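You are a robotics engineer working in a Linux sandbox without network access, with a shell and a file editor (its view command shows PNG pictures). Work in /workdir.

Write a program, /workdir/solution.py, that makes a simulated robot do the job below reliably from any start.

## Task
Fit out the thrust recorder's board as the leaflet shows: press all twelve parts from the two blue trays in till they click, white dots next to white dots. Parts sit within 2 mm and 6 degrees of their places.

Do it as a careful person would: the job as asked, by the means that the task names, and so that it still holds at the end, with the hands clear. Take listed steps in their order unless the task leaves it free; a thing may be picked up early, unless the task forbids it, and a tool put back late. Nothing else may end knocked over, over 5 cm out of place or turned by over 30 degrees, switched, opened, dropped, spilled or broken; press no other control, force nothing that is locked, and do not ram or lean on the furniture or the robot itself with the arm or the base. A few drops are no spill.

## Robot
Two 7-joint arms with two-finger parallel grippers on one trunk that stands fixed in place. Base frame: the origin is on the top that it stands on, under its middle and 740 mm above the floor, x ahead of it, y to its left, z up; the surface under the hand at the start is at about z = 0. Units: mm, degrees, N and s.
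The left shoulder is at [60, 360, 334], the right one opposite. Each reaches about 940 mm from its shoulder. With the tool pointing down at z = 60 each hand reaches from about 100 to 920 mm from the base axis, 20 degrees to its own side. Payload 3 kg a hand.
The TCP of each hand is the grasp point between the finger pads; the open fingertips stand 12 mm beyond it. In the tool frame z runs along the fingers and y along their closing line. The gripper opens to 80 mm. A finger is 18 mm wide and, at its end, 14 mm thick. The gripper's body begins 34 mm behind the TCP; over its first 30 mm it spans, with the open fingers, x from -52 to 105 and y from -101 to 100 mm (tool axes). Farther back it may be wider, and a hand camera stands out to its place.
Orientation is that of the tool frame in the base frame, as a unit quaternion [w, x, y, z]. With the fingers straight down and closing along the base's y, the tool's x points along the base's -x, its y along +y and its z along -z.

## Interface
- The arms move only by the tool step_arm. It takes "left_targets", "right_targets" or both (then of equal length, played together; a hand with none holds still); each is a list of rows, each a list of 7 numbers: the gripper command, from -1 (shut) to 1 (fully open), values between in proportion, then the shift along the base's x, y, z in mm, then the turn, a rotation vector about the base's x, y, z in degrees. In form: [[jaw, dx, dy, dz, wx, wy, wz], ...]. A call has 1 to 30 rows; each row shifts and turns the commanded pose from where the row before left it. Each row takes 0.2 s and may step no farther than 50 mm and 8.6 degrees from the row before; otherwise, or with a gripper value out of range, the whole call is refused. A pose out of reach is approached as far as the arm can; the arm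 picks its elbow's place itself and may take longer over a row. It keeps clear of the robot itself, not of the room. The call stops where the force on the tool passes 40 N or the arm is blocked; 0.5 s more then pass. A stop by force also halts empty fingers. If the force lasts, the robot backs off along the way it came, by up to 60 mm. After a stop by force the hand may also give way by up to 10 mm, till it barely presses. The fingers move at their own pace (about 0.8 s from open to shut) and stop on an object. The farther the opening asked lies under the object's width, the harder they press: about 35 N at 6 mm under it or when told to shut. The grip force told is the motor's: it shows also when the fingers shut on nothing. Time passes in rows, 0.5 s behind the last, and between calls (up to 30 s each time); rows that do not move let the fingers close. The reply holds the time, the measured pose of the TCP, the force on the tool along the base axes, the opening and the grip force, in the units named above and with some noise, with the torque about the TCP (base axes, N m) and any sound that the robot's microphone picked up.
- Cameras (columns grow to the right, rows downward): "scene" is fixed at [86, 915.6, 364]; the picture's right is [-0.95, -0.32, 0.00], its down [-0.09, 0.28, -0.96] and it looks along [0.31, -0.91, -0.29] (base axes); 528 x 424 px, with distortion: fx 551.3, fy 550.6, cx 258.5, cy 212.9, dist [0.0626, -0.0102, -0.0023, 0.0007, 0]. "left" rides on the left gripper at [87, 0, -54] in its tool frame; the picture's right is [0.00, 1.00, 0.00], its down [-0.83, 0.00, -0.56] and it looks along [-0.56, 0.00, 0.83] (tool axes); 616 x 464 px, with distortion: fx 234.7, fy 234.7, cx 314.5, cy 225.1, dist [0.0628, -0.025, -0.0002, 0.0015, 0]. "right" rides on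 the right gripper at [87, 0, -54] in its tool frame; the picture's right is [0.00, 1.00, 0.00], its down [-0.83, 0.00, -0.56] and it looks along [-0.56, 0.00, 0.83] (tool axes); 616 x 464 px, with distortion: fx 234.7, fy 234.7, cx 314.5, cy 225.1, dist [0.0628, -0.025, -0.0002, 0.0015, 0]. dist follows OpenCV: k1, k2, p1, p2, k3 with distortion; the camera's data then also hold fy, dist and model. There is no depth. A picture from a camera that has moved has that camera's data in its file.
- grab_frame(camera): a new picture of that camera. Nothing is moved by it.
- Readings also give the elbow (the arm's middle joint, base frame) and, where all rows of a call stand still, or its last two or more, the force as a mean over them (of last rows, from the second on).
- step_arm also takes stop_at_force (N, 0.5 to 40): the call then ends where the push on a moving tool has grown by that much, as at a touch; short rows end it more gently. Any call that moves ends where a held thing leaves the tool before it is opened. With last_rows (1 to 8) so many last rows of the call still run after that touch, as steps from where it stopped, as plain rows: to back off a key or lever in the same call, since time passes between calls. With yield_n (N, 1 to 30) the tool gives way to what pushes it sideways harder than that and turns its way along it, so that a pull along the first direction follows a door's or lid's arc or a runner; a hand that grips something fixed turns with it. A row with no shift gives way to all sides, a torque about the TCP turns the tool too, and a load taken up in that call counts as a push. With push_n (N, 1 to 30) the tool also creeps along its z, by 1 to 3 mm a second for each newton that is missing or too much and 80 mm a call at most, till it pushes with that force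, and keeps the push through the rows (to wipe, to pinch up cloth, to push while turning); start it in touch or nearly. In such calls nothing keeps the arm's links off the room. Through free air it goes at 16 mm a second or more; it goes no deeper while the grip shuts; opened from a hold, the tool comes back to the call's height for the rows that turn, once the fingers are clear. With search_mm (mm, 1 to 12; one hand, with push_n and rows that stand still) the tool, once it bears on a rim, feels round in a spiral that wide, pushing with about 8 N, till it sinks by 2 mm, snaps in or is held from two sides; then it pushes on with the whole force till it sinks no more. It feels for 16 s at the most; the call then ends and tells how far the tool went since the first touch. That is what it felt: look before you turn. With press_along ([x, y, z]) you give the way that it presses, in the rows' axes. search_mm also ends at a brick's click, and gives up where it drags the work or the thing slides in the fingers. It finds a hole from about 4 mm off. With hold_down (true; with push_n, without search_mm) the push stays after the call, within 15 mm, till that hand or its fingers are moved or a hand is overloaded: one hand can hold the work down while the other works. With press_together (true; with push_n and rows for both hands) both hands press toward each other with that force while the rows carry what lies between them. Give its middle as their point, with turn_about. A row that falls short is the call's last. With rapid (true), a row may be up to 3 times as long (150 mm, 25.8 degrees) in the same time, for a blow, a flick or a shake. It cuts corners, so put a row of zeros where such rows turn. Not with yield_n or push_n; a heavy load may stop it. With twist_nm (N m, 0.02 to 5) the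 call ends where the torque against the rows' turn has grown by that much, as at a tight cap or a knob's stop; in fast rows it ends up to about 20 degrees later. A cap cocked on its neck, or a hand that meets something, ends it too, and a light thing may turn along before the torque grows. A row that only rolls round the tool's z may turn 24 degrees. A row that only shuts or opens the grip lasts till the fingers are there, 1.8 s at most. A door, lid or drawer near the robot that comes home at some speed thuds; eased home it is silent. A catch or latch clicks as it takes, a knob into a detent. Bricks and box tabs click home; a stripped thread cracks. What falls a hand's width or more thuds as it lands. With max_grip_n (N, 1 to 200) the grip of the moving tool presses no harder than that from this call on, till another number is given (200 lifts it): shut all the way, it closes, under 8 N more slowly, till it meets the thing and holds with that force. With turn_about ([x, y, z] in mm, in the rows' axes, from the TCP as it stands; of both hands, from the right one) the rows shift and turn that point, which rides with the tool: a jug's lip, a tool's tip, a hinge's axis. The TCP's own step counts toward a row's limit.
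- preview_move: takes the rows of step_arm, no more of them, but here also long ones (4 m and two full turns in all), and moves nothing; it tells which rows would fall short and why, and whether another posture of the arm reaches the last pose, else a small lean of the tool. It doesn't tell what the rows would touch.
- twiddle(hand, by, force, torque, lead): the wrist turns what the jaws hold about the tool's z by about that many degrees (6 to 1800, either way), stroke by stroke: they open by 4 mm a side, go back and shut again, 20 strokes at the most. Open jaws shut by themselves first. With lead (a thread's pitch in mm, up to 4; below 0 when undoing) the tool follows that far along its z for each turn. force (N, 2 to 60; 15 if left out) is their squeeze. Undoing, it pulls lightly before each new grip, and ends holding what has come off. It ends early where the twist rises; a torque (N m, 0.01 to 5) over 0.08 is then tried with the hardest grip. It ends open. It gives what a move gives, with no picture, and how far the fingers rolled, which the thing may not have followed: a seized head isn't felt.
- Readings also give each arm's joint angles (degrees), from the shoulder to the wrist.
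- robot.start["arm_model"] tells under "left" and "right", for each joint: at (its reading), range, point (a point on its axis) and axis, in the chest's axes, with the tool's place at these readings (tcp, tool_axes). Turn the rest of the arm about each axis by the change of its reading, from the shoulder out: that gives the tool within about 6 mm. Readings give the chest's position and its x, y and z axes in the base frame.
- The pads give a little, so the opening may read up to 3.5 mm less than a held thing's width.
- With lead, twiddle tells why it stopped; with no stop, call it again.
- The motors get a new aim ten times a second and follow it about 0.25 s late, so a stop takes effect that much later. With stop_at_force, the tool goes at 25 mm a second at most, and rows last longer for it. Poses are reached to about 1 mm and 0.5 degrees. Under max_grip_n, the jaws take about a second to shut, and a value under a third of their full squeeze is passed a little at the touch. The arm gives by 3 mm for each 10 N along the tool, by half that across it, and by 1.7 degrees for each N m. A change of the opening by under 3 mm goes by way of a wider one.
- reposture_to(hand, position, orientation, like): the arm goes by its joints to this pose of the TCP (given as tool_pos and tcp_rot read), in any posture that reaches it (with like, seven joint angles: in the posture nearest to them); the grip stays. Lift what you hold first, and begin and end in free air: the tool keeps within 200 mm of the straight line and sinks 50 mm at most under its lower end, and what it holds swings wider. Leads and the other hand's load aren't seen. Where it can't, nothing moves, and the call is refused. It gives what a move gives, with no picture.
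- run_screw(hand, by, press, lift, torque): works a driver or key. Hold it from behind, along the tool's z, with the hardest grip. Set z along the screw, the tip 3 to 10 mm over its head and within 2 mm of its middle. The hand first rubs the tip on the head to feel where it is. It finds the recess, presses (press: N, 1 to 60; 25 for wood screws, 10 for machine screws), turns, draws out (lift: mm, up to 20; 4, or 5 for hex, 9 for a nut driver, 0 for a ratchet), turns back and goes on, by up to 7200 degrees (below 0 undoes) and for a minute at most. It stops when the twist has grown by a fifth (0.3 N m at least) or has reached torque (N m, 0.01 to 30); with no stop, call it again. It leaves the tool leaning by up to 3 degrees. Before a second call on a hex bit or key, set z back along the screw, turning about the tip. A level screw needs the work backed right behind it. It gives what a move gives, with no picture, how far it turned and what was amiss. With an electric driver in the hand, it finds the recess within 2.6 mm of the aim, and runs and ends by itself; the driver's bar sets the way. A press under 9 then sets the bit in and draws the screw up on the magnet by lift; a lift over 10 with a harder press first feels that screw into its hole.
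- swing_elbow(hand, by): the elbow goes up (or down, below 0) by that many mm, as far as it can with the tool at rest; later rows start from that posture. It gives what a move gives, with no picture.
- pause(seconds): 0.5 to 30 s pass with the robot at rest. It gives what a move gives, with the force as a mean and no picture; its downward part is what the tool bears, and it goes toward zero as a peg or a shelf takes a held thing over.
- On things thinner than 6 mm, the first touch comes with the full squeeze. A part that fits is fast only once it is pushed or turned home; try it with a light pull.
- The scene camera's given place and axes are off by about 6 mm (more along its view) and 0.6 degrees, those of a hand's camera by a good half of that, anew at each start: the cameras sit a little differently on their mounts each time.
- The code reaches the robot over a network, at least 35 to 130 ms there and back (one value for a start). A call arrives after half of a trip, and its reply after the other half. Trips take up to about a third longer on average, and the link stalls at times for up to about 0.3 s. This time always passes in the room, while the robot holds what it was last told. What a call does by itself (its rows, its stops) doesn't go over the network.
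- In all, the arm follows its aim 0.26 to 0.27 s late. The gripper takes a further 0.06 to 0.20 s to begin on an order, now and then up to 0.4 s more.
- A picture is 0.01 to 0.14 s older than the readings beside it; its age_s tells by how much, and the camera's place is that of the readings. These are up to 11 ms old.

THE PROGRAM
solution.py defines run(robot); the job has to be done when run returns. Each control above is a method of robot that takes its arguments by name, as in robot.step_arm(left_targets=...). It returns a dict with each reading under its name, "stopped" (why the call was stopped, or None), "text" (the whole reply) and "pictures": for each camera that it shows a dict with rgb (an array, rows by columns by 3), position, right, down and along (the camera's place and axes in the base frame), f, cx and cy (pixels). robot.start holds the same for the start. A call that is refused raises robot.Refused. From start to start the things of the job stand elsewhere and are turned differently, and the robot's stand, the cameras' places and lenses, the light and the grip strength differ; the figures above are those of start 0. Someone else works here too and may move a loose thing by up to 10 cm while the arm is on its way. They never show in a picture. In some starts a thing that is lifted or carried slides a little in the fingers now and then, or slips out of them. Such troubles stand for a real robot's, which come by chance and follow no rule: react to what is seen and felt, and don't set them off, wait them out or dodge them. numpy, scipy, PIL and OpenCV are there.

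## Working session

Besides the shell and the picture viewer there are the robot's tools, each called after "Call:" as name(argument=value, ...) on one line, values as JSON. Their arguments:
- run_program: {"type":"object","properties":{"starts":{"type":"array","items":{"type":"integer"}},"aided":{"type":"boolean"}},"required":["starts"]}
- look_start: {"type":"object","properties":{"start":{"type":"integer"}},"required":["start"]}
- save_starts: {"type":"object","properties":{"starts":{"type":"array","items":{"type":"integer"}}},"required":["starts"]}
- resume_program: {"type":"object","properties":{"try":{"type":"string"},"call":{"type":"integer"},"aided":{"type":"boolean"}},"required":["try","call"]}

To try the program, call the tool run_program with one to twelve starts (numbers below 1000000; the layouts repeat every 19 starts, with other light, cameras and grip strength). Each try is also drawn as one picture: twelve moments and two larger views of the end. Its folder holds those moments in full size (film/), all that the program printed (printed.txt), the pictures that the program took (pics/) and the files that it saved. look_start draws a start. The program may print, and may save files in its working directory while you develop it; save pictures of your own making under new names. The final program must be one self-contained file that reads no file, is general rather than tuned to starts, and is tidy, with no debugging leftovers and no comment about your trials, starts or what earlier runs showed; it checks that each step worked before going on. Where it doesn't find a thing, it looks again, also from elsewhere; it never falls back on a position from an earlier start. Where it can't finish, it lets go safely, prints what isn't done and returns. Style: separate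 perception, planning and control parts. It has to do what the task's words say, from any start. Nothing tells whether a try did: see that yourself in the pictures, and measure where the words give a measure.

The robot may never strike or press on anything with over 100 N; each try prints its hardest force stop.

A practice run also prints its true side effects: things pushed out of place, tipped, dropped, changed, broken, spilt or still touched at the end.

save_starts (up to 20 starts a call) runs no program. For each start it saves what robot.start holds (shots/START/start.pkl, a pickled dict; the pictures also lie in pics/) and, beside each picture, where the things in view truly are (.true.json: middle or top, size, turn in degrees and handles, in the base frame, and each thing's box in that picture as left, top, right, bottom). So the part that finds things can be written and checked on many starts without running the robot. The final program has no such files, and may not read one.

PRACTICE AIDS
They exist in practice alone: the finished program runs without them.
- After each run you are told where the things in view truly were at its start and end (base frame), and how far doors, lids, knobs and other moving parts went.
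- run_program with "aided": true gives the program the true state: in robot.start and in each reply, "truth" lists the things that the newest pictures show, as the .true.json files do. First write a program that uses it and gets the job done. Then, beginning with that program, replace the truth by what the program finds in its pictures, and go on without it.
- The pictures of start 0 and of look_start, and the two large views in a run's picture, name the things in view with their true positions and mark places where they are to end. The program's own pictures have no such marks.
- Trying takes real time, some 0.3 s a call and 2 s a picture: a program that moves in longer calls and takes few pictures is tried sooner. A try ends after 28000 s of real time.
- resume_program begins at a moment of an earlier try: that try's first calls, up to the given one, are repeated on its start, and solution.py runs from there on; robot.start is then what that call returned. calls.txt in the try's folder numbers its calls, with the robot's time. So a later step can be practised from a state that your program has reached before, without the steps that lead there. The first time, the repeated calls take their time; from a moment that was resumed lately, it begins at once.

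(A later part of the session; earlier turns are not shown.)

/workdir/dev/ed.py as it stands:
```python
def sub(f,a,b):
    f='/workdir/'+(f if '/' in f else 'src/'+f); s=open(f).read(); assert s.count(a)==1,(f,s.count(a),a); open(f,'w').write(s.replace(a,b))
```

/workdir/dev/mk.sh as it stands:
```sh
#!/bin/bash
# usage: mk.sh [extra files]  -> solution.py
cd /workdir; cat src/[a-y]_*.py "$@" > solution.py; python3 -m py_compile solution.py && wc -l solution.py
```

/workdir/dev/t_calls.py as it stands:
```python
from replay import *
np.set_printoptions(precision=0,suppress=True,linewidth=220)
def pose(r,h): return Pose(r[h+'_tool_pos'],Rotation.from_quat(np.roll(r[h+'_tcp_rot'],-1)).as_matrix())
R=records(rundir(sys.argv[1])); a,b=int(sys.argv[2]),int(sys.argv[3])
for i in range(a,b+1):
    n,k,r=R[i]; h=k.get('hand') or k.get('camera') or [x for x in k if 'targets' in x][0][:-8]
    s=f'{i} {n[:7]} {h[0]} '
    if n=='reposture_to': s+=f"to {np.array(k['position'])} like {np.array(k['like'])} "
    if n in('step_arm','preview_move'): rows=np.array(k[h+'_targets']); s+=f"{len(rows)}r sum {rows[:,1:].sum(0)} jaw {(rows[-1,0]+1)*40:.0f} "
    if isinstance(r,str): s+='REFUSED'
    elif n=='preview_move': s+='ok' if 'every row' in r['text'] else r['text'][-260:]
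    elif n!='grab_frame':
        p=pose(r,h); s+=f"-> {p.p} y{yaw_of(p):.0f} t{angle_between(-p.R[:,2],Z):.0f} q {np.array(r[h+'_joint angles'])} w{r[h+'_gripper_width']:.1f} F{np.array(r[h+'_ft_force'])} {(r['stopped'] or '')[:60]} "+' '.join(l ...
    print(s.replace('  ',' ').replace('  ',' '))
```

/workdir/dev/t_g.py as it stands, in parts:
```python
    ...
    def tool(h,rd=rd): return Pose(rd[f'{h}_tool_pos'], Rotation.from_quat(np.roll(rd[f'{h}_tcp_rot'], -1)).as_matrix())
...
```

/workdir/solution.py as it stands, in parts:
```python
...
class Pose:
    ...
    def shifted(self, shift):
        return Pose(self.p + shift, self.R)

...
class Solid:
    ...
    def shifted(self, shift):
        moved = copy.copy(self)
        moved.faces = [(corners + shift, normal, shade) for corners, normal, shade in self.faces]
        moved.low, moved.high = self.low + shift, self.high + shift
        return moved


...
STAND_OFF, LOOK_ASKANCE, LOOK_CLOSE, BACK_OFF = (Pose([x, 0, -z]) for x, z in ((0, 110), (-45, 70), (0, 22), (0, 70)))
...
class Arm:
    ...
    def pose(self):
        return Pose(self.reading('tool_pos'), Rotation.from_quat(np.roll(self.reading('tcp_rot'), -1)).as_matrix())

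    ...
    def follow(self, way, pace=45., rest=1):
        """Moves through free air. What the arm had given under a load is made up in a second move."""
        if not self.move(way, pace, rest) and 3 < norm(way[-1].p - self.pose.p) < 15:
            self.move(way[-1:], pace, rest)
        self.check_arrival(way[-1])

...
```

```bash
cd /workdir; cat src/t_job.py
```

```text
# ======================================================================================================================
# Control: the job
# ======================================================================================================================

# For each kind: how high over its seat it meets the socket, the step to press by and the most force. Under the knob
# there is a push button, so it gets the lightest touch.
PRESSES = {kind: (SHAFT_Z - kind.seat_z, .8, 6.) if kind is KNOB else (PIN_LENGTH, 1.2, 19.) for kind in KINDS}


class Fitter:
    """Fits the parts in the leaflet's order."""

    MOST_STEPS = 20  # for one socket
    HOVER_Z = 46.
    # For each new grip on a part, the presses to try: whether it is taken to have slid sideways, and the aim's offset.
    AIMS = (((False, 0, 0), (True, 0, 0), (False, 0, 0)),
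            ((False, 0, 0), (False, 1.5, 0), (False, -1.5, 0)),
            ((False, 0, 0), (False, 0, 1.2), (False, 0, -1.2)))

    def __init__(self, robot):
        self.robot, self.scene = robot, Scene()
        self.hands = Hands(robot, self.scene)
        self.scout = Scout(self.hands, self.scene)
        self.failed_tools, self.must_take_stock = [], True
        self.steps, self.misses, self.moves = (collections.Counter() for _ in range(3))

    def waiting(self):
        return [socket for socket in SOCKETS if socket not in self.scene.seated]

    def work(self):
        """Goes on step by step. After a setback, or if a part is heard to pop out, it first takes stock."""
        self.hands.rise()
        while True:
            label = self.waiting()[0].label if self.waiting() else 'the last look'
            self.steps[label] += 1
            if self.steps[label] > self.MOST_STEPS:
                raise Setback(f'giving up on {label}')
            try:
                if self.must_take_stock or self.hands.sounds['pop']:
                    self.take_stock()
                if self.waiting():
                    self.advance(self.waiting()[0])
                else:
                    self.inspect()
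                    self.hands.park_both()
                    return
            except (Setback, self.robot.Refused) as setback:
                print(f'{label}: {setback}')
                self.must_take_stock = True

    def take_stock(self):
        self.make_safe()
        if not self.scout.has_bearings:
            self.scout.get_bearings()
        if self.hands.sounds['pop']:
            self.inspect()
        self.scout.survey()
        self.must_take_stock = False

    def inspect(self):
        """Makes sure that all the parts that went in still are."""
        arm, pops = self.hands.engage(self.hands.active), self.hands.sounds['pop']
        views = self.scout.views_of_board(arm.name)
        for socket in list(self.scene.seated):
            self.check_seated(arm, socket, views, not pops)
        self.hands.sounds['pop'] -= pops

    def advance(self, socket):
        """Seats a part, or else brings it a step nearer to that."""
        part = self.scout.find(socket.kind)
        if self.scene.is_at_seat(part.kind, part.pose, socket) and not self.misses[socket] % 2:
            self.misses[socket] += 1
            self.scene.parts.remove(part)
            self.scene.seated.append(socket)
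            self.check_seated(self.hands.engage(self.hands.active), socket, part.views, False)
            return
        if stands_on_edge(part):
            ways = [self.try_dragging]
        elif upper_side(part.kind, part.pose)[2] > .7:
            ways = [self.try_directly, self.try_moving, self.try_dragging]
        elif stands_on_end(part) and self.moves[socket]:
            ways = [self.try_by_handover, self.try_dragging, self.try_moving]
        else:
            ways = [self.try_by_handover, self.try_moving, self.try_dragging]
        for _ in range(2):
            if any(way(part, socket) for way in ways):
                return
            self.failed_tools.clear()
            self.hands.park_both()
        raise Setback(f'there is no way to take the {part.kind.name}')

    def can_reach(self, hand, tool, *later):
        """Whether a hand has not yet failed at a pose, and can come down to it and to the later poses."""
        gaps = [tool.twist_to(other) for name, other in self.failed_tools if name == hand]
        return (all(norm(gap[:3]) > 2.5 or norm(gap[3:]) > 10 for gap in gaps)
                and all(self.hands.reaches(hand, *way_down(pose)) for pose in (tool, *later)))

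    def get_above(self, hand, tool, opening):
        """Takes a hand, open so far, to just short of a pose; tells whether there was a way."""
        arm = self.hands.engage(hand)
        arm.set_opening(opening)
        self.failed_tools.append((hand, tool))
        return self.hands.try_travel(arm, *way_down(tool))

    def try_directly(self, part, socket):
        for hand, hold, end in direct_plans(self.scene, part, socket, self.hands.active):
            tool = part.pose @ hold.tool
            if self.can_reach(hand, tool, end) and self.get_above(hand, tool, hold.opening):
                self.seat(self.pick(hand, part, hold), socket)
                return True
        return False

    def try_by_handover(self, part, socket):
        for hand, giver, taker, meeting, ends in handover_plans(self.scene, part, socket):
            other, tool = self.hands.arms[other_hand(hand)], part.pose @ giver.tool
            if (self.can_reach(hand, tool) and all(self.can_reach(other.name, end) for end in ends)
                    and self.hands.reaches(hand, meeting @ giver.tool, meeting @ giver.tool @ BACK_OFF)
                    and self.hands.reaches(other.name, meeting @ taker.tool @ STAND_OFF, meeting @ taker.tool)
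                    and self.get_above(hand, tool, giver.opening)):
                self.hand_over(self.pick(hand, part, giver), other, taker, meeting)
                if seat_choices(self.scene, socket, other.name, other.load.grip, taker.letting_go):
                    self.seat(other, socket)
                else:
                    self.put_down(other)
                return True
        return False

    def try_moving(self, part, socket):
        for hand, hold in move_plans(self.scene, part):
            tool = part.pose @ hold.tool
            rests = itertools.islice(resting_tools(self.scene, hand, tool, part.kind, hold.tool.inv(), hold), 0, 8, 2)
            if (self.can_reach(hand, tool) and any(self.can_reach(hand, rest) for rest in rests)
                    and self.get_above(hand, tool, hold.opening)):
                self.put_down(self.pick(hand, part, hold))
                self.moves[socket] += 1
                return True
        return False

    def try_dragging(self, part, _):
        for hand, opening, tool, shift in drag_plans(self.scene, part):
            if self.can_reach(hand, tool) and self.get_above(hand, tool, opening):
                self.drag(self.hands.arms[hand], part, part.pose.inv() @ tool, shift)
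                self.scout.survey()
                return True
        return False

    def pick(self, hand, part, hold):
        """Takes the part that the hand is above. If a finger lands on something, it comes in a little to one side."""
        arm = self.hands.arms[hand]
        for aside in (0, 1.3, -1.3):
            self.scout.confirm(part, arm)
            if arm.ease_in(part.pose @ hold.tool @ Pose(aside * Y), -Z, 12., 5.) < 2:
                arm.grip(part.kind, part.pose, hold)
                arm.load.origins.append(arm.pose)
                self.scene.parts.remove(part)
                self.must_take_stock |= arm.lift_free(self.scene.obstacles())
                self.failed_tools.pop()
                arm.leave()
                return arm
            arm.follow(approach(part.pose @ hold.tool), 14., 2)
        raise Setback(f'the fingers met something above the {part.kind.name}')

    def drag(self, arm, part, touch, shift):
        """Sets the fingertips on the part that the hand is above, at a pose in its frame, and draws it along."""
        if not stands_on_edge(part):  # else the fingers hide it
            self.scout.confirm(part, arm)
        arm.ease_in((part.pose @ touch).shifted(-3 * Z), -Z, 12., 3.)
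        arm.rub(shift, 2. if stands_on_end(part) else 5.)
        arm.leave()

    def hand_over(self, one, other, taker, meeting):
        """One hand holds its part up at the meeting pose, and the other takes it by the top."""
        tool = meeting @ one.load.grip.inv()
        if not self.hands.try_travel(one, tool, tool @ BACK_OFF):
            raise Setback(f'the {one.name} hand cannot hold the {one.load.kind.name} out')
        givers_view = self.scout.check_grip(one).unmasked()
        kind, pose = one.load.kind, one.pose @ one.load.grip
        other.set_opening(taker.opening + 2)
        views = self.scout.views_of_offered(other, pose @ taker.tool)
        pose, facing, dot = fit_offered(kind, givers_view, views, pose)
        if kind.key == 360 and dot < 250:
            raise Setback(f'the {kind.name} does not show its dot to the {other.name} hand')
        tool = pose @ taker.tool
        if other.ease_in(tool, tool.R[:, 2], 8., 3.) > 2.5:
            raise Setback(f'the {other.name} hand met something before the {kind.name}')
        other.grip(kind, pose, taker)
        other.load.grip = other.load.grip @ facing
        one.release(8)
        one.follow([one.pose @ BACK_OFF], 15.)
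        other.play(other.still(1))
        self.hands.engage(other.name)

    def hover(self, arm, socket):
        """Brings the held part over its socket. Gives the seat, in the board's frame, that it is lined up with."""
        scene, load = self.scene, arm.load
        for _, seat in seat_choices(scene, socket, arm.name, load.grip, load.hold.letting_go, arm.pose)[:6]:
            goal = scene.board @ seat
            if self.hands.try_travel(arm, goal.at_height(self.HOVER_Z) @ load.grip.inv(), goal @ load.grip.inv()):
                return seat
        raise Setback(f'the {load.kind.name} cannot be brought to its socket as it is held')

    def line_up(self, arm, socket, is_sideways):
        """Hovers till one view shows both the part and the board where they are taken to be. Gives the seat."""
        for _ in range(5):
            seat = self.hover(arm, socket)
            planned = self.scene.board @ seat @ arm.load.grip.inv()
            if not self.scout.follow_board(self.scout.check_grip(arm, is_sideways)):
                self.scout.spot_board(self.scout.view_from(arm.name, overhead_poses(self.scene.board.p[1])))
                continue
            change = planned.twist_to(self.scene.board @ seat @ arm.load.grip.inv())
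            if norm(change[:3]) < 3 and norm(change[3:]) < 3:
                return seat
        raise Setback(f'the {socket.kind.name} could not be lined up with its socket')

    def seat(self, arm, socket):
        """Presses the held part home. If it misses, it is lined up anew; after a new grip also a little to one side."""
        kind, load, taken = socket.kind, arm.load, arm.load.grip.p
        for is_sideways, along, across in self.AIMS[self.misses[socket] % len(self.AIMS)]:
            load.grip = Pose(taken, load.grip.R)
            seat = self.line_up(arm, socket, is_sideways)
            goal = self.scene.board @ seat @ load.grip.inv()
            has_clicked, height = arm.press(goal.shifted(rot(Z * yaw_of(goal)) @ [along, across, 0]), *PRESSES[kind])
            if has_clicked or arm.is_held_down():
                self.let_go_of_seated(arm, socket, has_clicked and height < 2.5)
                return
            arm.follow([arm.pose.at_height(goal.p[2] + self.HOVER_Z - kind.seat_z)], 8.)
        self.misses[socket] += 1
        raise Setback(f'the {kind.name} does not go in as it is held')

    def let_go_of_seated(self, arm, socket, has_clicked):
        """Lets go of a part in its socket and checks on it. The buzzer also goes in askew; then it is taken anew."""
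        arm.release()
        arm.leave()
        self.scene.tried.add(socket)
        view, seat = self.scout.plain(arm.look()), self.scene.board @ socket.seat
        spin = buzzer_spin(view, seat) if socket.kind is BUZZER else 0
        if abs(spin) > MOST_TURN:
            print('the buzzer has gone in askew and is taken out again')
            self.scene.parts.insert(0, Part((BUZZER,), seat.p))
            self.scene.parts[0].identify(BUZZER, seat @ Pose(R=rot(Z * spin)), [view])
        else:
            self.scene.seated.append(socket)
            self.check_seated(arm, socket, [view], has_clicked)

    def check_seated(self, arm, socket, views, has_clicked):
        """A part counts as home by two of three signs: it clicked, it is seen there, it is felt at the right height.

        The knob is bright metal on bright metal and is not to be pressed without need, so it need not be seen.
        """
        is_knob = socket.kind is KNOB
        if has_clicked and is_knob:
            return
        is_seen = self.scout.sees_seated(arm.name, socket, views)
        if has_clicked and is_seen:
            return
        clicks_now, height = self.push_home(arm, socket)
        is_felt = -1.8 < height < 1
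        signs = (has_clicked or clicks_now, is_seen or (is_knob and is_felt), is_felt)
        if sum(map(bool, signs)) < 2:
            self.scene.seated.remove(socket)
            raise Setback(f'the {socket.kind.name} has not stayed in its socket')

    def push_home(self, arm, socket):
        """Presses on the part in a socket with the shut fingertips. Tells whether it clicked and how high it stands."""
        kind = socket.kind
        arm.set_opening(0)
        for tool in pushing_tools(self.scene, socket, arm.name, kind.seat_z + kind.height_in_the_middle):
            if self.hands.try_travel(arm, *way_down(tool)):
                outcome = arm.press(tool, *PRESSES[kind])
                arm.leave()
                return outcome
        return False, np.inf

    def put_down(self, arm):
        """Lowers the held part till it touches the table or a tray, at a place with room round it, and lets it go."""
        self.hands.engage(arm.name)
        load = arm.load
        goals = resting_tools(self.scene, arm.name, arm.pose, load.kind, load.grip, load.hold)
        if not any(self.hands.try_travel(arm, *way_down(goal)) for goal in itertools.chain(goals, load.origins)):
            raise Setback(f'there is no room to put the {load.kind.name} down')
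        self.scout.check_grip(arm)
        arm.follow([arm.pose.shifted(-26 * unit(Z - arm.pose.R[:, 2]))], 15.)
        arm.feel(-24 * Z, 3.)
        self.scene.parts.insert(0, Part((load.kind,), (arm.pose @ load.grip)(load.kind.shape.middle)))
        arm.release(2)
        arm.leave()

    def make_safe(self):
        """Draws the hands back from whatever they are at, puts down what they hold and parks them."""
        arms = sorted(self.hands.arms.values(), key=lambda arm: arm.load is not None)
        for arm, other in zip(arms, arms[::-1]):
            if arm.body.at(arm.pose).gap(other.body.at(other.pose), 40.) < 40:
                arm.follow([arm.pose @ Pose(-90 * Z)], 15.)
            elif arm.body.at(arm.pose).bottom() < self.HOVER_Z - 8:
                arm.leave()
        for arm in arms:
            if arm.load:
                self.put_down(arm)
        self.hands.park_both()

    def give_up(self):
        for _ in range(3):
            try:
                self.make_safe()
                return
            except (Setback, self.robot.Refused) as setback:
                print(f'while letting go: {setback}')


def run(robot):
    fitter = Fitter(robot)
    try:
        fitter.work()
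    except (Setback, robot.Refused) as setback:
        print(setback)
        fitter.give_up()
    left = [socket.label for socket in fitter.waiting()]
    print(f'not done: {", ".join(left)}' if left else 'all twelve parts are in')
```

```bash
cd /workdir/dev; python3 t_calls.py 344 433 441 | cut -c1-420; cat ../src/r_arm.py
```

```text
433 grab_fr r 
434 step_ar r 3r sum [ -0. 12. -10. -3. -1. 2.] jaw 27 -> [400. -17. 161.] y-268 t42 q [ 35. 4. 7. 146. 90. 30. -133.] w26.5 F[ 1. 1. -0.] 
435 step_ar r 3r sum [-0. 5. -6. 0. 0. 0.] jaw 27 -> [400. -12. 155.] y-268 t42 q [ 35. 6. 7. 145. 92. 29. -134.] w26.5 F[-0. -1. 0.] 
436 step_ar r 2r sum [0. 0. 0. 0. 0. 0.] jaw 0 -> [400. -12. 155.] y-268 t42 q [ 35. 5. 7. 145. 92. 29. -134.] w16.8 F[-1. -1. -0.] 
437 step_ar r 2r sum [0. 0. 0. 0. 0. 0.] jaw 0 -> [400. -12. 155.] y-268 t42 q [ 35. 5. 7. 145. 92. 29. -134.] w16.8 F[-1. -0. 2.] 
438 step_ar l 2r sum [0. 0. 0. 0. 0. 0.] jaw 29 -> [400. 7. 144.] y-90 t45 q [ 37. 8. 5. 144. 99. 32. -139.] w29.2 F[ 0. 0. -3.] 
439 step_ar l 6r sum [ 0. 50. 49. 0. 0. 0.] jaw 29 -> [400. 17. 153.] y-90 t45 q [ 36. 5. 4. 146. 97. 32. -138.] w29.2 F[-0. -1. 0.] stopped in row 3 (right hand): the force on the tool passed 
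440 step_ar l 7r sum [-0. 64. 63. 0. 0. 0.] jaw 29 -> [400. 80. 216.] y-90 t45 q [ 32. -10. 1. 154. 80. 38. -125.] w29.2 F[1. 0. 1.] 
441 repostu l to [350. 350. 660.] like [ 2. -36. -0. 102. -0. 113. 2.] -> [350. 350. 660.] y0 t0 q [ 2. -36. -0. 102. 0. 113. 2.] w29.2 F[ 0. -1. -0.] 


# ======================================================================================================================
# Control: one arm
# ======================================================================================================================

class Setback(Exception):
    """A step did not work out; the message tells how."""


class Load:
    """A part in a hand: the hold that was taken, the part's pose in the tool's frame and the jaws' opening."""

    def __init__(self, kind, hold, grip, width):
        self.kind, self.hold, self.grip, self.width = kind, hold, grip, width
        self.origins = []  # the tool's pose where the part lay, if this hand has picked it up
        self.has_clicked = False


def rows_along(start, way, jaw, pace=45., turn=8.):
    """Rows of step_arm that lead through the poses."""
    rows = []
    for pose in way:
        twist = start.twist_to(pose)
        count = int(np.ceil(max(norm(twist[:3]) / pace, norm(twist[3:]) / turn, 1)))
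        rows += [[jaw, *map(float, twist / count)]] * count
        start = pose
    return rows


class Arm:
    """One arm with its hand and its camera. Every move is laid out from where the hand is measured to be."""

    EMPTY_WIDTH, MOST_WEIGHT = 1.5, .7
    GIVE = .27  # mm for each newton along the tool

    def __init__(self, robot, name, readings, sounds):
        self.robot, self.name, self.readings, self.sounds = robot, name, readings, sounds
        self.opening, self.load, self.table_z, self.casts = FULL_OPENING, None, 0., []
        self.eye = self.pose.inv() @ camera_of(robot.start['pictures'][name])
        chest = Pose(readings['chest position'], np.transpose(readings['chest axes']))
        self.linkage = Linkage(robot.start['arm_model'][name], chest)

    def reading(self, what):
        return self.readings[f'{self.name}_{what}']

    @property
    def pose(self):
        return Pose(self.reading('tool_pos'), Rotation.from_quat(np.roll(self.reading('tcp_rot'), -1)).as_matrix())

    @property
    def posture(self):
        return np.array(self.reading('joint angles'), float)

    @property
    def width(self):
        return float(self.reading('gripper_width'))

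    @property
    def force(self):
        return np.array(self.reading('ft_force'), float)

    @property
    def jaw(self):
        return float(np.clip(2 * self.opening / FULL_OPENING - 1, -1, 1))

    @property
    def body(self):
        """The boxes of the hand and of what it holds, in the tool's frame."""
        boxes = hand_boxes(round(self.width))
        return boxes + Boxes.between(*self.load.kind.shape.bounds).at(self.load.grip) if self.load else boxes

    @property
    def boxes(self):
        """The boxes of the whole arm where it is."""
        points = self.linkage.frames(self.posture)[0][0]
        return self.body.at(self.pose) + Boxes.rod(*points[1:3], 70) + Boxes.rod(*points[3:5], 70)

    def still(self, count):
        return [[self.jaw, 0, 0, 0, 0, 0, 0]] * count

    def play(self, rows, **options):
        """Runs the rows; gives the reason if they were stopped."""
        for begin in range(0, len(rows), 30):
            self.heed(self.robot.step_arm(**{f'{self.name}_targets': rows[begin:begin + 30]}, **options))
            if self.readings['stopped']:
                return self.readings['stopped']
        return None

    def heed(self, reply):
        """Takes in the reply to a move: listens for parts that snap in or pop out, and checks on what is held."""
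        self.readings.update(reply)
        heard = ' '.join(line for line in reply['text'].splitlines() if line.startswith('heard'))
        self.sounds.update(sound for sound in ('snap', 'pop') if sound in heard)
        load = self.load
        if load and 'snap' in heard:
            load.has_clicked = True
        if load and not load.has_clicked:
            if self.width < self.EMPTY_WIDTH:
                self.load = None
                raise Setback(f'the {load.kind.name} slipped out of the {self.name} hand')
            if abs(self.width - load.width) > 3:
                load.width = self.width
                raise Setback(f'the {load.kind.name} has turned in the {self.name} hand')

    def step(self, shift, rest=2):
        """Shifts the aim of the hand, whether or not the hand can follow it."""
        return self.play([[self.jaw, *map(float, shift), 0, 0, 0]] + self.still(rest))

    def move(self, way, pace, rest):
        """Sends the hand through poses, so many mm a row, and rests it for some rows; gives the reason of a stop."""
        return self.play(rows_along(self.pose, way, self.jaw, pace) + self.still(rest))

    def follow(self, way, pace=45., rest=1):
        """Moves through free air. What the arm had given under a load is made up in a second move."""
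        if not self.move(way, pace, rest) and 3 < norm(way[-1].p - self.pose.p) < 15:
            self.move(way[-1:], pace, rest)
        self.check_arrival(way[-1])

    def swing(self, posture, may_split=True):
        """Goes by the joints to a posture, in two halves if the robot won't at once; tells whether it got there."""
        pose = self.linkage.tools(posture)[0]
        turn = np.roll(Rotation.from_matrix(pose.R).as_quat(), 1)
        try:
            self.heed(self.robot.reposture_to(hand=self.name, position=pose.p.tolist(), orientation=turn.tolist(),
                                              like=posture.tolist()))
        except self.robot.Refused:
            halves, is_long = ((self.posture + posture) / 2, posture), abs(posture - self.posture).max() > 60
            return may_split and is_long and all(self.swing(half, False) for half in halves)
        self.check_arrival(pose)
        return True

    def check_arrival(self, pose):
        stopped, miss = self.readings['stopped'], self.pose.twist_to(pose)
        if stopped or norm(miss[:3]) > 5 or norm(miss[3:]) > 4:
            raise Setback(f'the {self.name} hand did not get where it was sent ({stopped or "out of reach"})')

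    def try_gliding(self, ways, onward=()):
        """Follows the first of the ways that the robot finds open, and open on from there; tells whether one was."""
        for way in ways:
            rows = rows_along(self.pose, [*way, *onward], self.jaw, 1e4, 1e4)
            if 'every row' in self.robot.preview_move(**{f'{self.name}_targets': rows})['text']:
                self.follow(way, 30. if self.load else 45., 2)
                return True
        return False

    def settle(self, pose, back, within=.5):
        """Comes exactly to a pose. The joints stick a little, so each correction comes in anew from `back`."""
        self.follow([pose.shifted(back), pose], 15.)
        for _ in range(4):
            miss = self.pose.twist_to(pose)
            if norm(np.cross(miss[:3], unit(back))) < within and norm(miss[:3]) < 1.2 and norm(miss[3:]) < .6:
                break
            self.follow([pose.shifted(back), pose.shifted(back), pose.shifted(back / 2), pose])

    def feel(self, shift, force, pace=3.):
        """Moves slowly by the shift, or till it meets that force; tells whether it met it."""
        return bool(self.play(rows_along(self.pose, [self.pose.shifted(shift)], self.jaw, pace), stop_at_force=force))

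    def ease_in(self, pose, direction, distance, force):
        """Lines up short of a pose and feels its way there along a direction. Gives how far short it was stopped."""
        self.settle(pose.shifted(-distance * direction), -5 * direction)
        for _ in range(2):
            left = (pose.p - self.pose.p) @ direction
            if left > .5 and self.feel(left * direction, force):
                self.step(-.4 * direction)
                break
        return (pose.p - self.pose.p) @ direction

    def rub(self, shift, push, count=8):
        """Moves sideways in small steps and keeps pushing down with about that force; stops where something resists."""
        for share in [0, 0] + [1 / count] * count:
            if self.step(share * shift + np.clip(.25 * (self.force[2] - push), -1, 1) * Z) or norm(self.force[:2]) > 12:
                break

    def set_opening(self, opening):
        if opening != self.opening:
            self.opening = opening
            self.play(self.still(2))

    def grip(self, kind, pose, hold):
        """Shuts the fingers on a part. They centre it and square it up, but leave it where it is along their pads."""
        self.set_opening(0)
        self.play(self.still(2))
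        if not max(hold.least_width - 3.5, self.EMPTY_WIDTH) < self.width < hold.width + 1.5:
            self.set_opening(max(hold.opening, self.width + 4))
            raise Setback(f'the {self.name} hand did not get a proper hold of the {kind.name}')
        grip = hold.tool.inv()
        off = (self.pose.inv() @ pose).p - grip.p
        self.load = Load(kind, hold, grip.shifted(off * [1, 0, 1]), self.width)

    def release(self, wider=0):
        hold, self.load = self.load.hold, None
        self.set_opening(max(hold.letting_go, self.width + 4) + wider)

    def leave(self):
        """Rises from a part, as far as the arm can follow."""
        stopped = self.move(approach(self.pose), 14., 2)
        if stopped:
            raise Setback(f'the {self.name} hand is caught ({stopped})')

    def press(self, goal, entry, step, limit):
        """Pushes down in small steps till something clicks or resists, and eases off.

        `goal` is the tool's pose with the part home, `entry` how far above that the part meets its socket. Tells
        whether it clicked and how far above the goal the tool ended.
        """
        self.settle(goal.shifted((entry + 3) * Z), 4 * Z, .35)
        clicks = self.sounds['snap']
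        for _ in range(int((entry + 17) / step)):
            stopped, height = self.step(-step * Z), self.pose.p[2] - goal.p[2]
            is_blocked = stopped or self.force[2] > (min(limit, 11) if height > entry else limit)
            if is_blocked or self.sounds['snap'] > clicks or height < -3.5:
                break
        if self.sounds['snap'] > clicks and limit > 10 and self.force[2] < 8:
            self.step(-step * Z)
        height = self.pose.p[2] - goal.p[2]
        self.step(self.GIVE * max(self.force[2] - 1.5, 0) * Z)
        return self.sounds['snap'] > clicks, height

    def weigh(self):
        self.play(self.still(4))
        return -self.reading('mean force')[2]

    def lift_free(self, obstacles):
        """Lifts the held part a little. If its pins are wedged in a tray, it is rocked till the tray drops off.

        Tells whether it had to be rocked.
        """
        start, kind = self.pose, self.load.kind
        self.step(9 * Z, 1)
        for count, way in enumerate(rocking_ways(self.pose, obstacles)):
            if self.weigh() < self.MOST_WEIGHT:
                return count > 0
            self.move(way, 10., 0)
        self.feel(start.p - self.pose.p, 3.)
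        self.release(2)
        raise Setback(f'the {kind.name} is stuck to something')

    def is_held_down(self):
        """Pulls up lightly, and tells whether the held part resists."""
        self.step(3.5 * Z, 3)
        resists = self.force[2] < -4
        if resists:
            self.step(-3 * Z)
        return resists

    def look(self):
        """A new view from the hand's camera, placed by the tool's reading, in true colours and without the hand."""
        view = View(self.robot.grab_frame(camera=self.name)['pictures'][self.name], self.name, self.pose, self.eye)
        if view.camera.p[2] > 300 or not self.casts:
            self.casts.append(view.colour_cast())
        view.rgb /= np.median(self.casts, axis=0)
        return view.without(Shape(finger_solids(self.width) + HAND_SOLIDS[:1]), view.tool)


# ======================================================================================================================
# Control: two arms in one room
# ======================================================================================================================

class Hands:
    """Moves the hands about the scene. While one works, the other waits high up at its side."""

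    def __init__(self, robot, scene):
        readings, self.sounds = dict(robot.start), collections.Counter()
        self.arms = {hand: Arm(robot, hand, readings, self.sounds) for hand in SHOULDERS}
        self.scene, self.active = scene, 'left'

    def navigator(self, arm):
        other = self.arms[other_hand(arm.name)].boxes
        return Navigator(arm.name, arm.linkage, arm.body, self.scene.obstacles() + other, self.scene.bulky + other)

    def reaches(self, hand, goal, *onward):
        """Whether an arm has a posture for a pose and for gliding on from there, once the other arm is parked."""
        navigator = Navigator(hand, self.arms[hand].linkage, HAND_BOXES, self.scene.obstacles(), self.scene.bulky)
        return bool(navigator.entries(goal, onward, Navigator.HEIGHTS[0]))

    def try_hop(self, arm, goal, *onward, room=0.):
        """As try_travel, for a goal so near that the hand can glide there."""
        navigator = self.navigator(arm)
        return (arm.body.at(goal).gap(navigator.obstacles) > room
                and arm.try_gliding(navigator.short_ways(arm.posture, arm.pose, goal, onward), onward))

    def try_travel(self, arm, goal, *onward, room=0.):
        """Takes a hand to a pose that leaves it so much room and from which it can glide on; tells whether it did."""
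        navigator = self.navigator(arm)
        if arm.body.at(goal).gap(navigator.obstacles) <= room:
            return False
        if self.try_hop(arm, goal, *onward):
            return True
        for height in Navigator.HEIGHTS:
            for entry in navigator.entries(goal, onward, height):
                arm.try_gliding(navigator.exits(arm.posture, arm.pose, height))
                postures = navigator.swings(arm.posture, entry)
                if postures and all(arm.swing(posture) for posture in postures):
                    return arm.try_gliding([[goal]], onward)
        return False

    def park(self, arm):
        goals = parking_poses(arm.name)
        is_parked = min(norm(goal.p - arm.pose.p) for goal in goals) <= 40
        if not is_parked and not any(self.try_travel(arm, goal) for goal in goals):
            raise Setback(f'the {arm.name} hand finds no way aside')

    def park_both(self):
        for arm in sorted(self.arms.values(), key=lambda arm: side_of(arm.name) * arm.pose.p[1]):
            self.park(arm)

    def rise(self):
        """Takes both hands straight up from where they start, and aside."""
        for arm in self.arms.values():
            self.scene.note_room(arm.pose.p[1] - 135, arm.pose.p[1] + 135)
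            arm.follow([arm.pose.at_height(max(arm.pose.p[2], 400))])
        self.park_both()

    def engage(self, hand):
        """Makes room for a hand; gives its arm."""
        self.park(self.arms[other_hand(hand)])
        self.active = hand
        if self.scene.board:
            self.scene.board = self.scene.board.at_height(self.arms[hand].table_z)
        return self.arms[hand]
```

```bash
cd /workdir/dev; python3 - <<'E'
from ed import sub
sub('t_job.py', """        one.follow([one.pose @ BACK_OFF], 15.)
""", """        aside = one.pose.shifted(4 * tool.R[:, 2])  # away from the other hand's fingertips
        one.follow([aside, aside, aside @ BACK_OFF], 15.)
""")
E
export OMP_NUM_THREADS=1; ./mk.sh; (timeout 200 python3 mock.py 3 | tail -5); ./mk.sh; tail -12 ../solution.py
```

```text
2948 solution.py
3 t630 cpu13 step317 swing104 pv146 pvno0 no0 look67 wall99 awk6.6 | moved fuse r t33 | all twelve parts are in
2948 solution.py
                print(f'while letting go: {setback}')


def run(robot):
    fitter = Fitter(robot)
    try:
        fitter.work()
    except (Setback, robot.Refused) as setback:
        print(setback)
        fitter.give_up()
    left = [socket.label for socket in fitter.waiting()]
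    print(f'not done: {", ".join(left)}' if left else 'all twelve parts are in')
```

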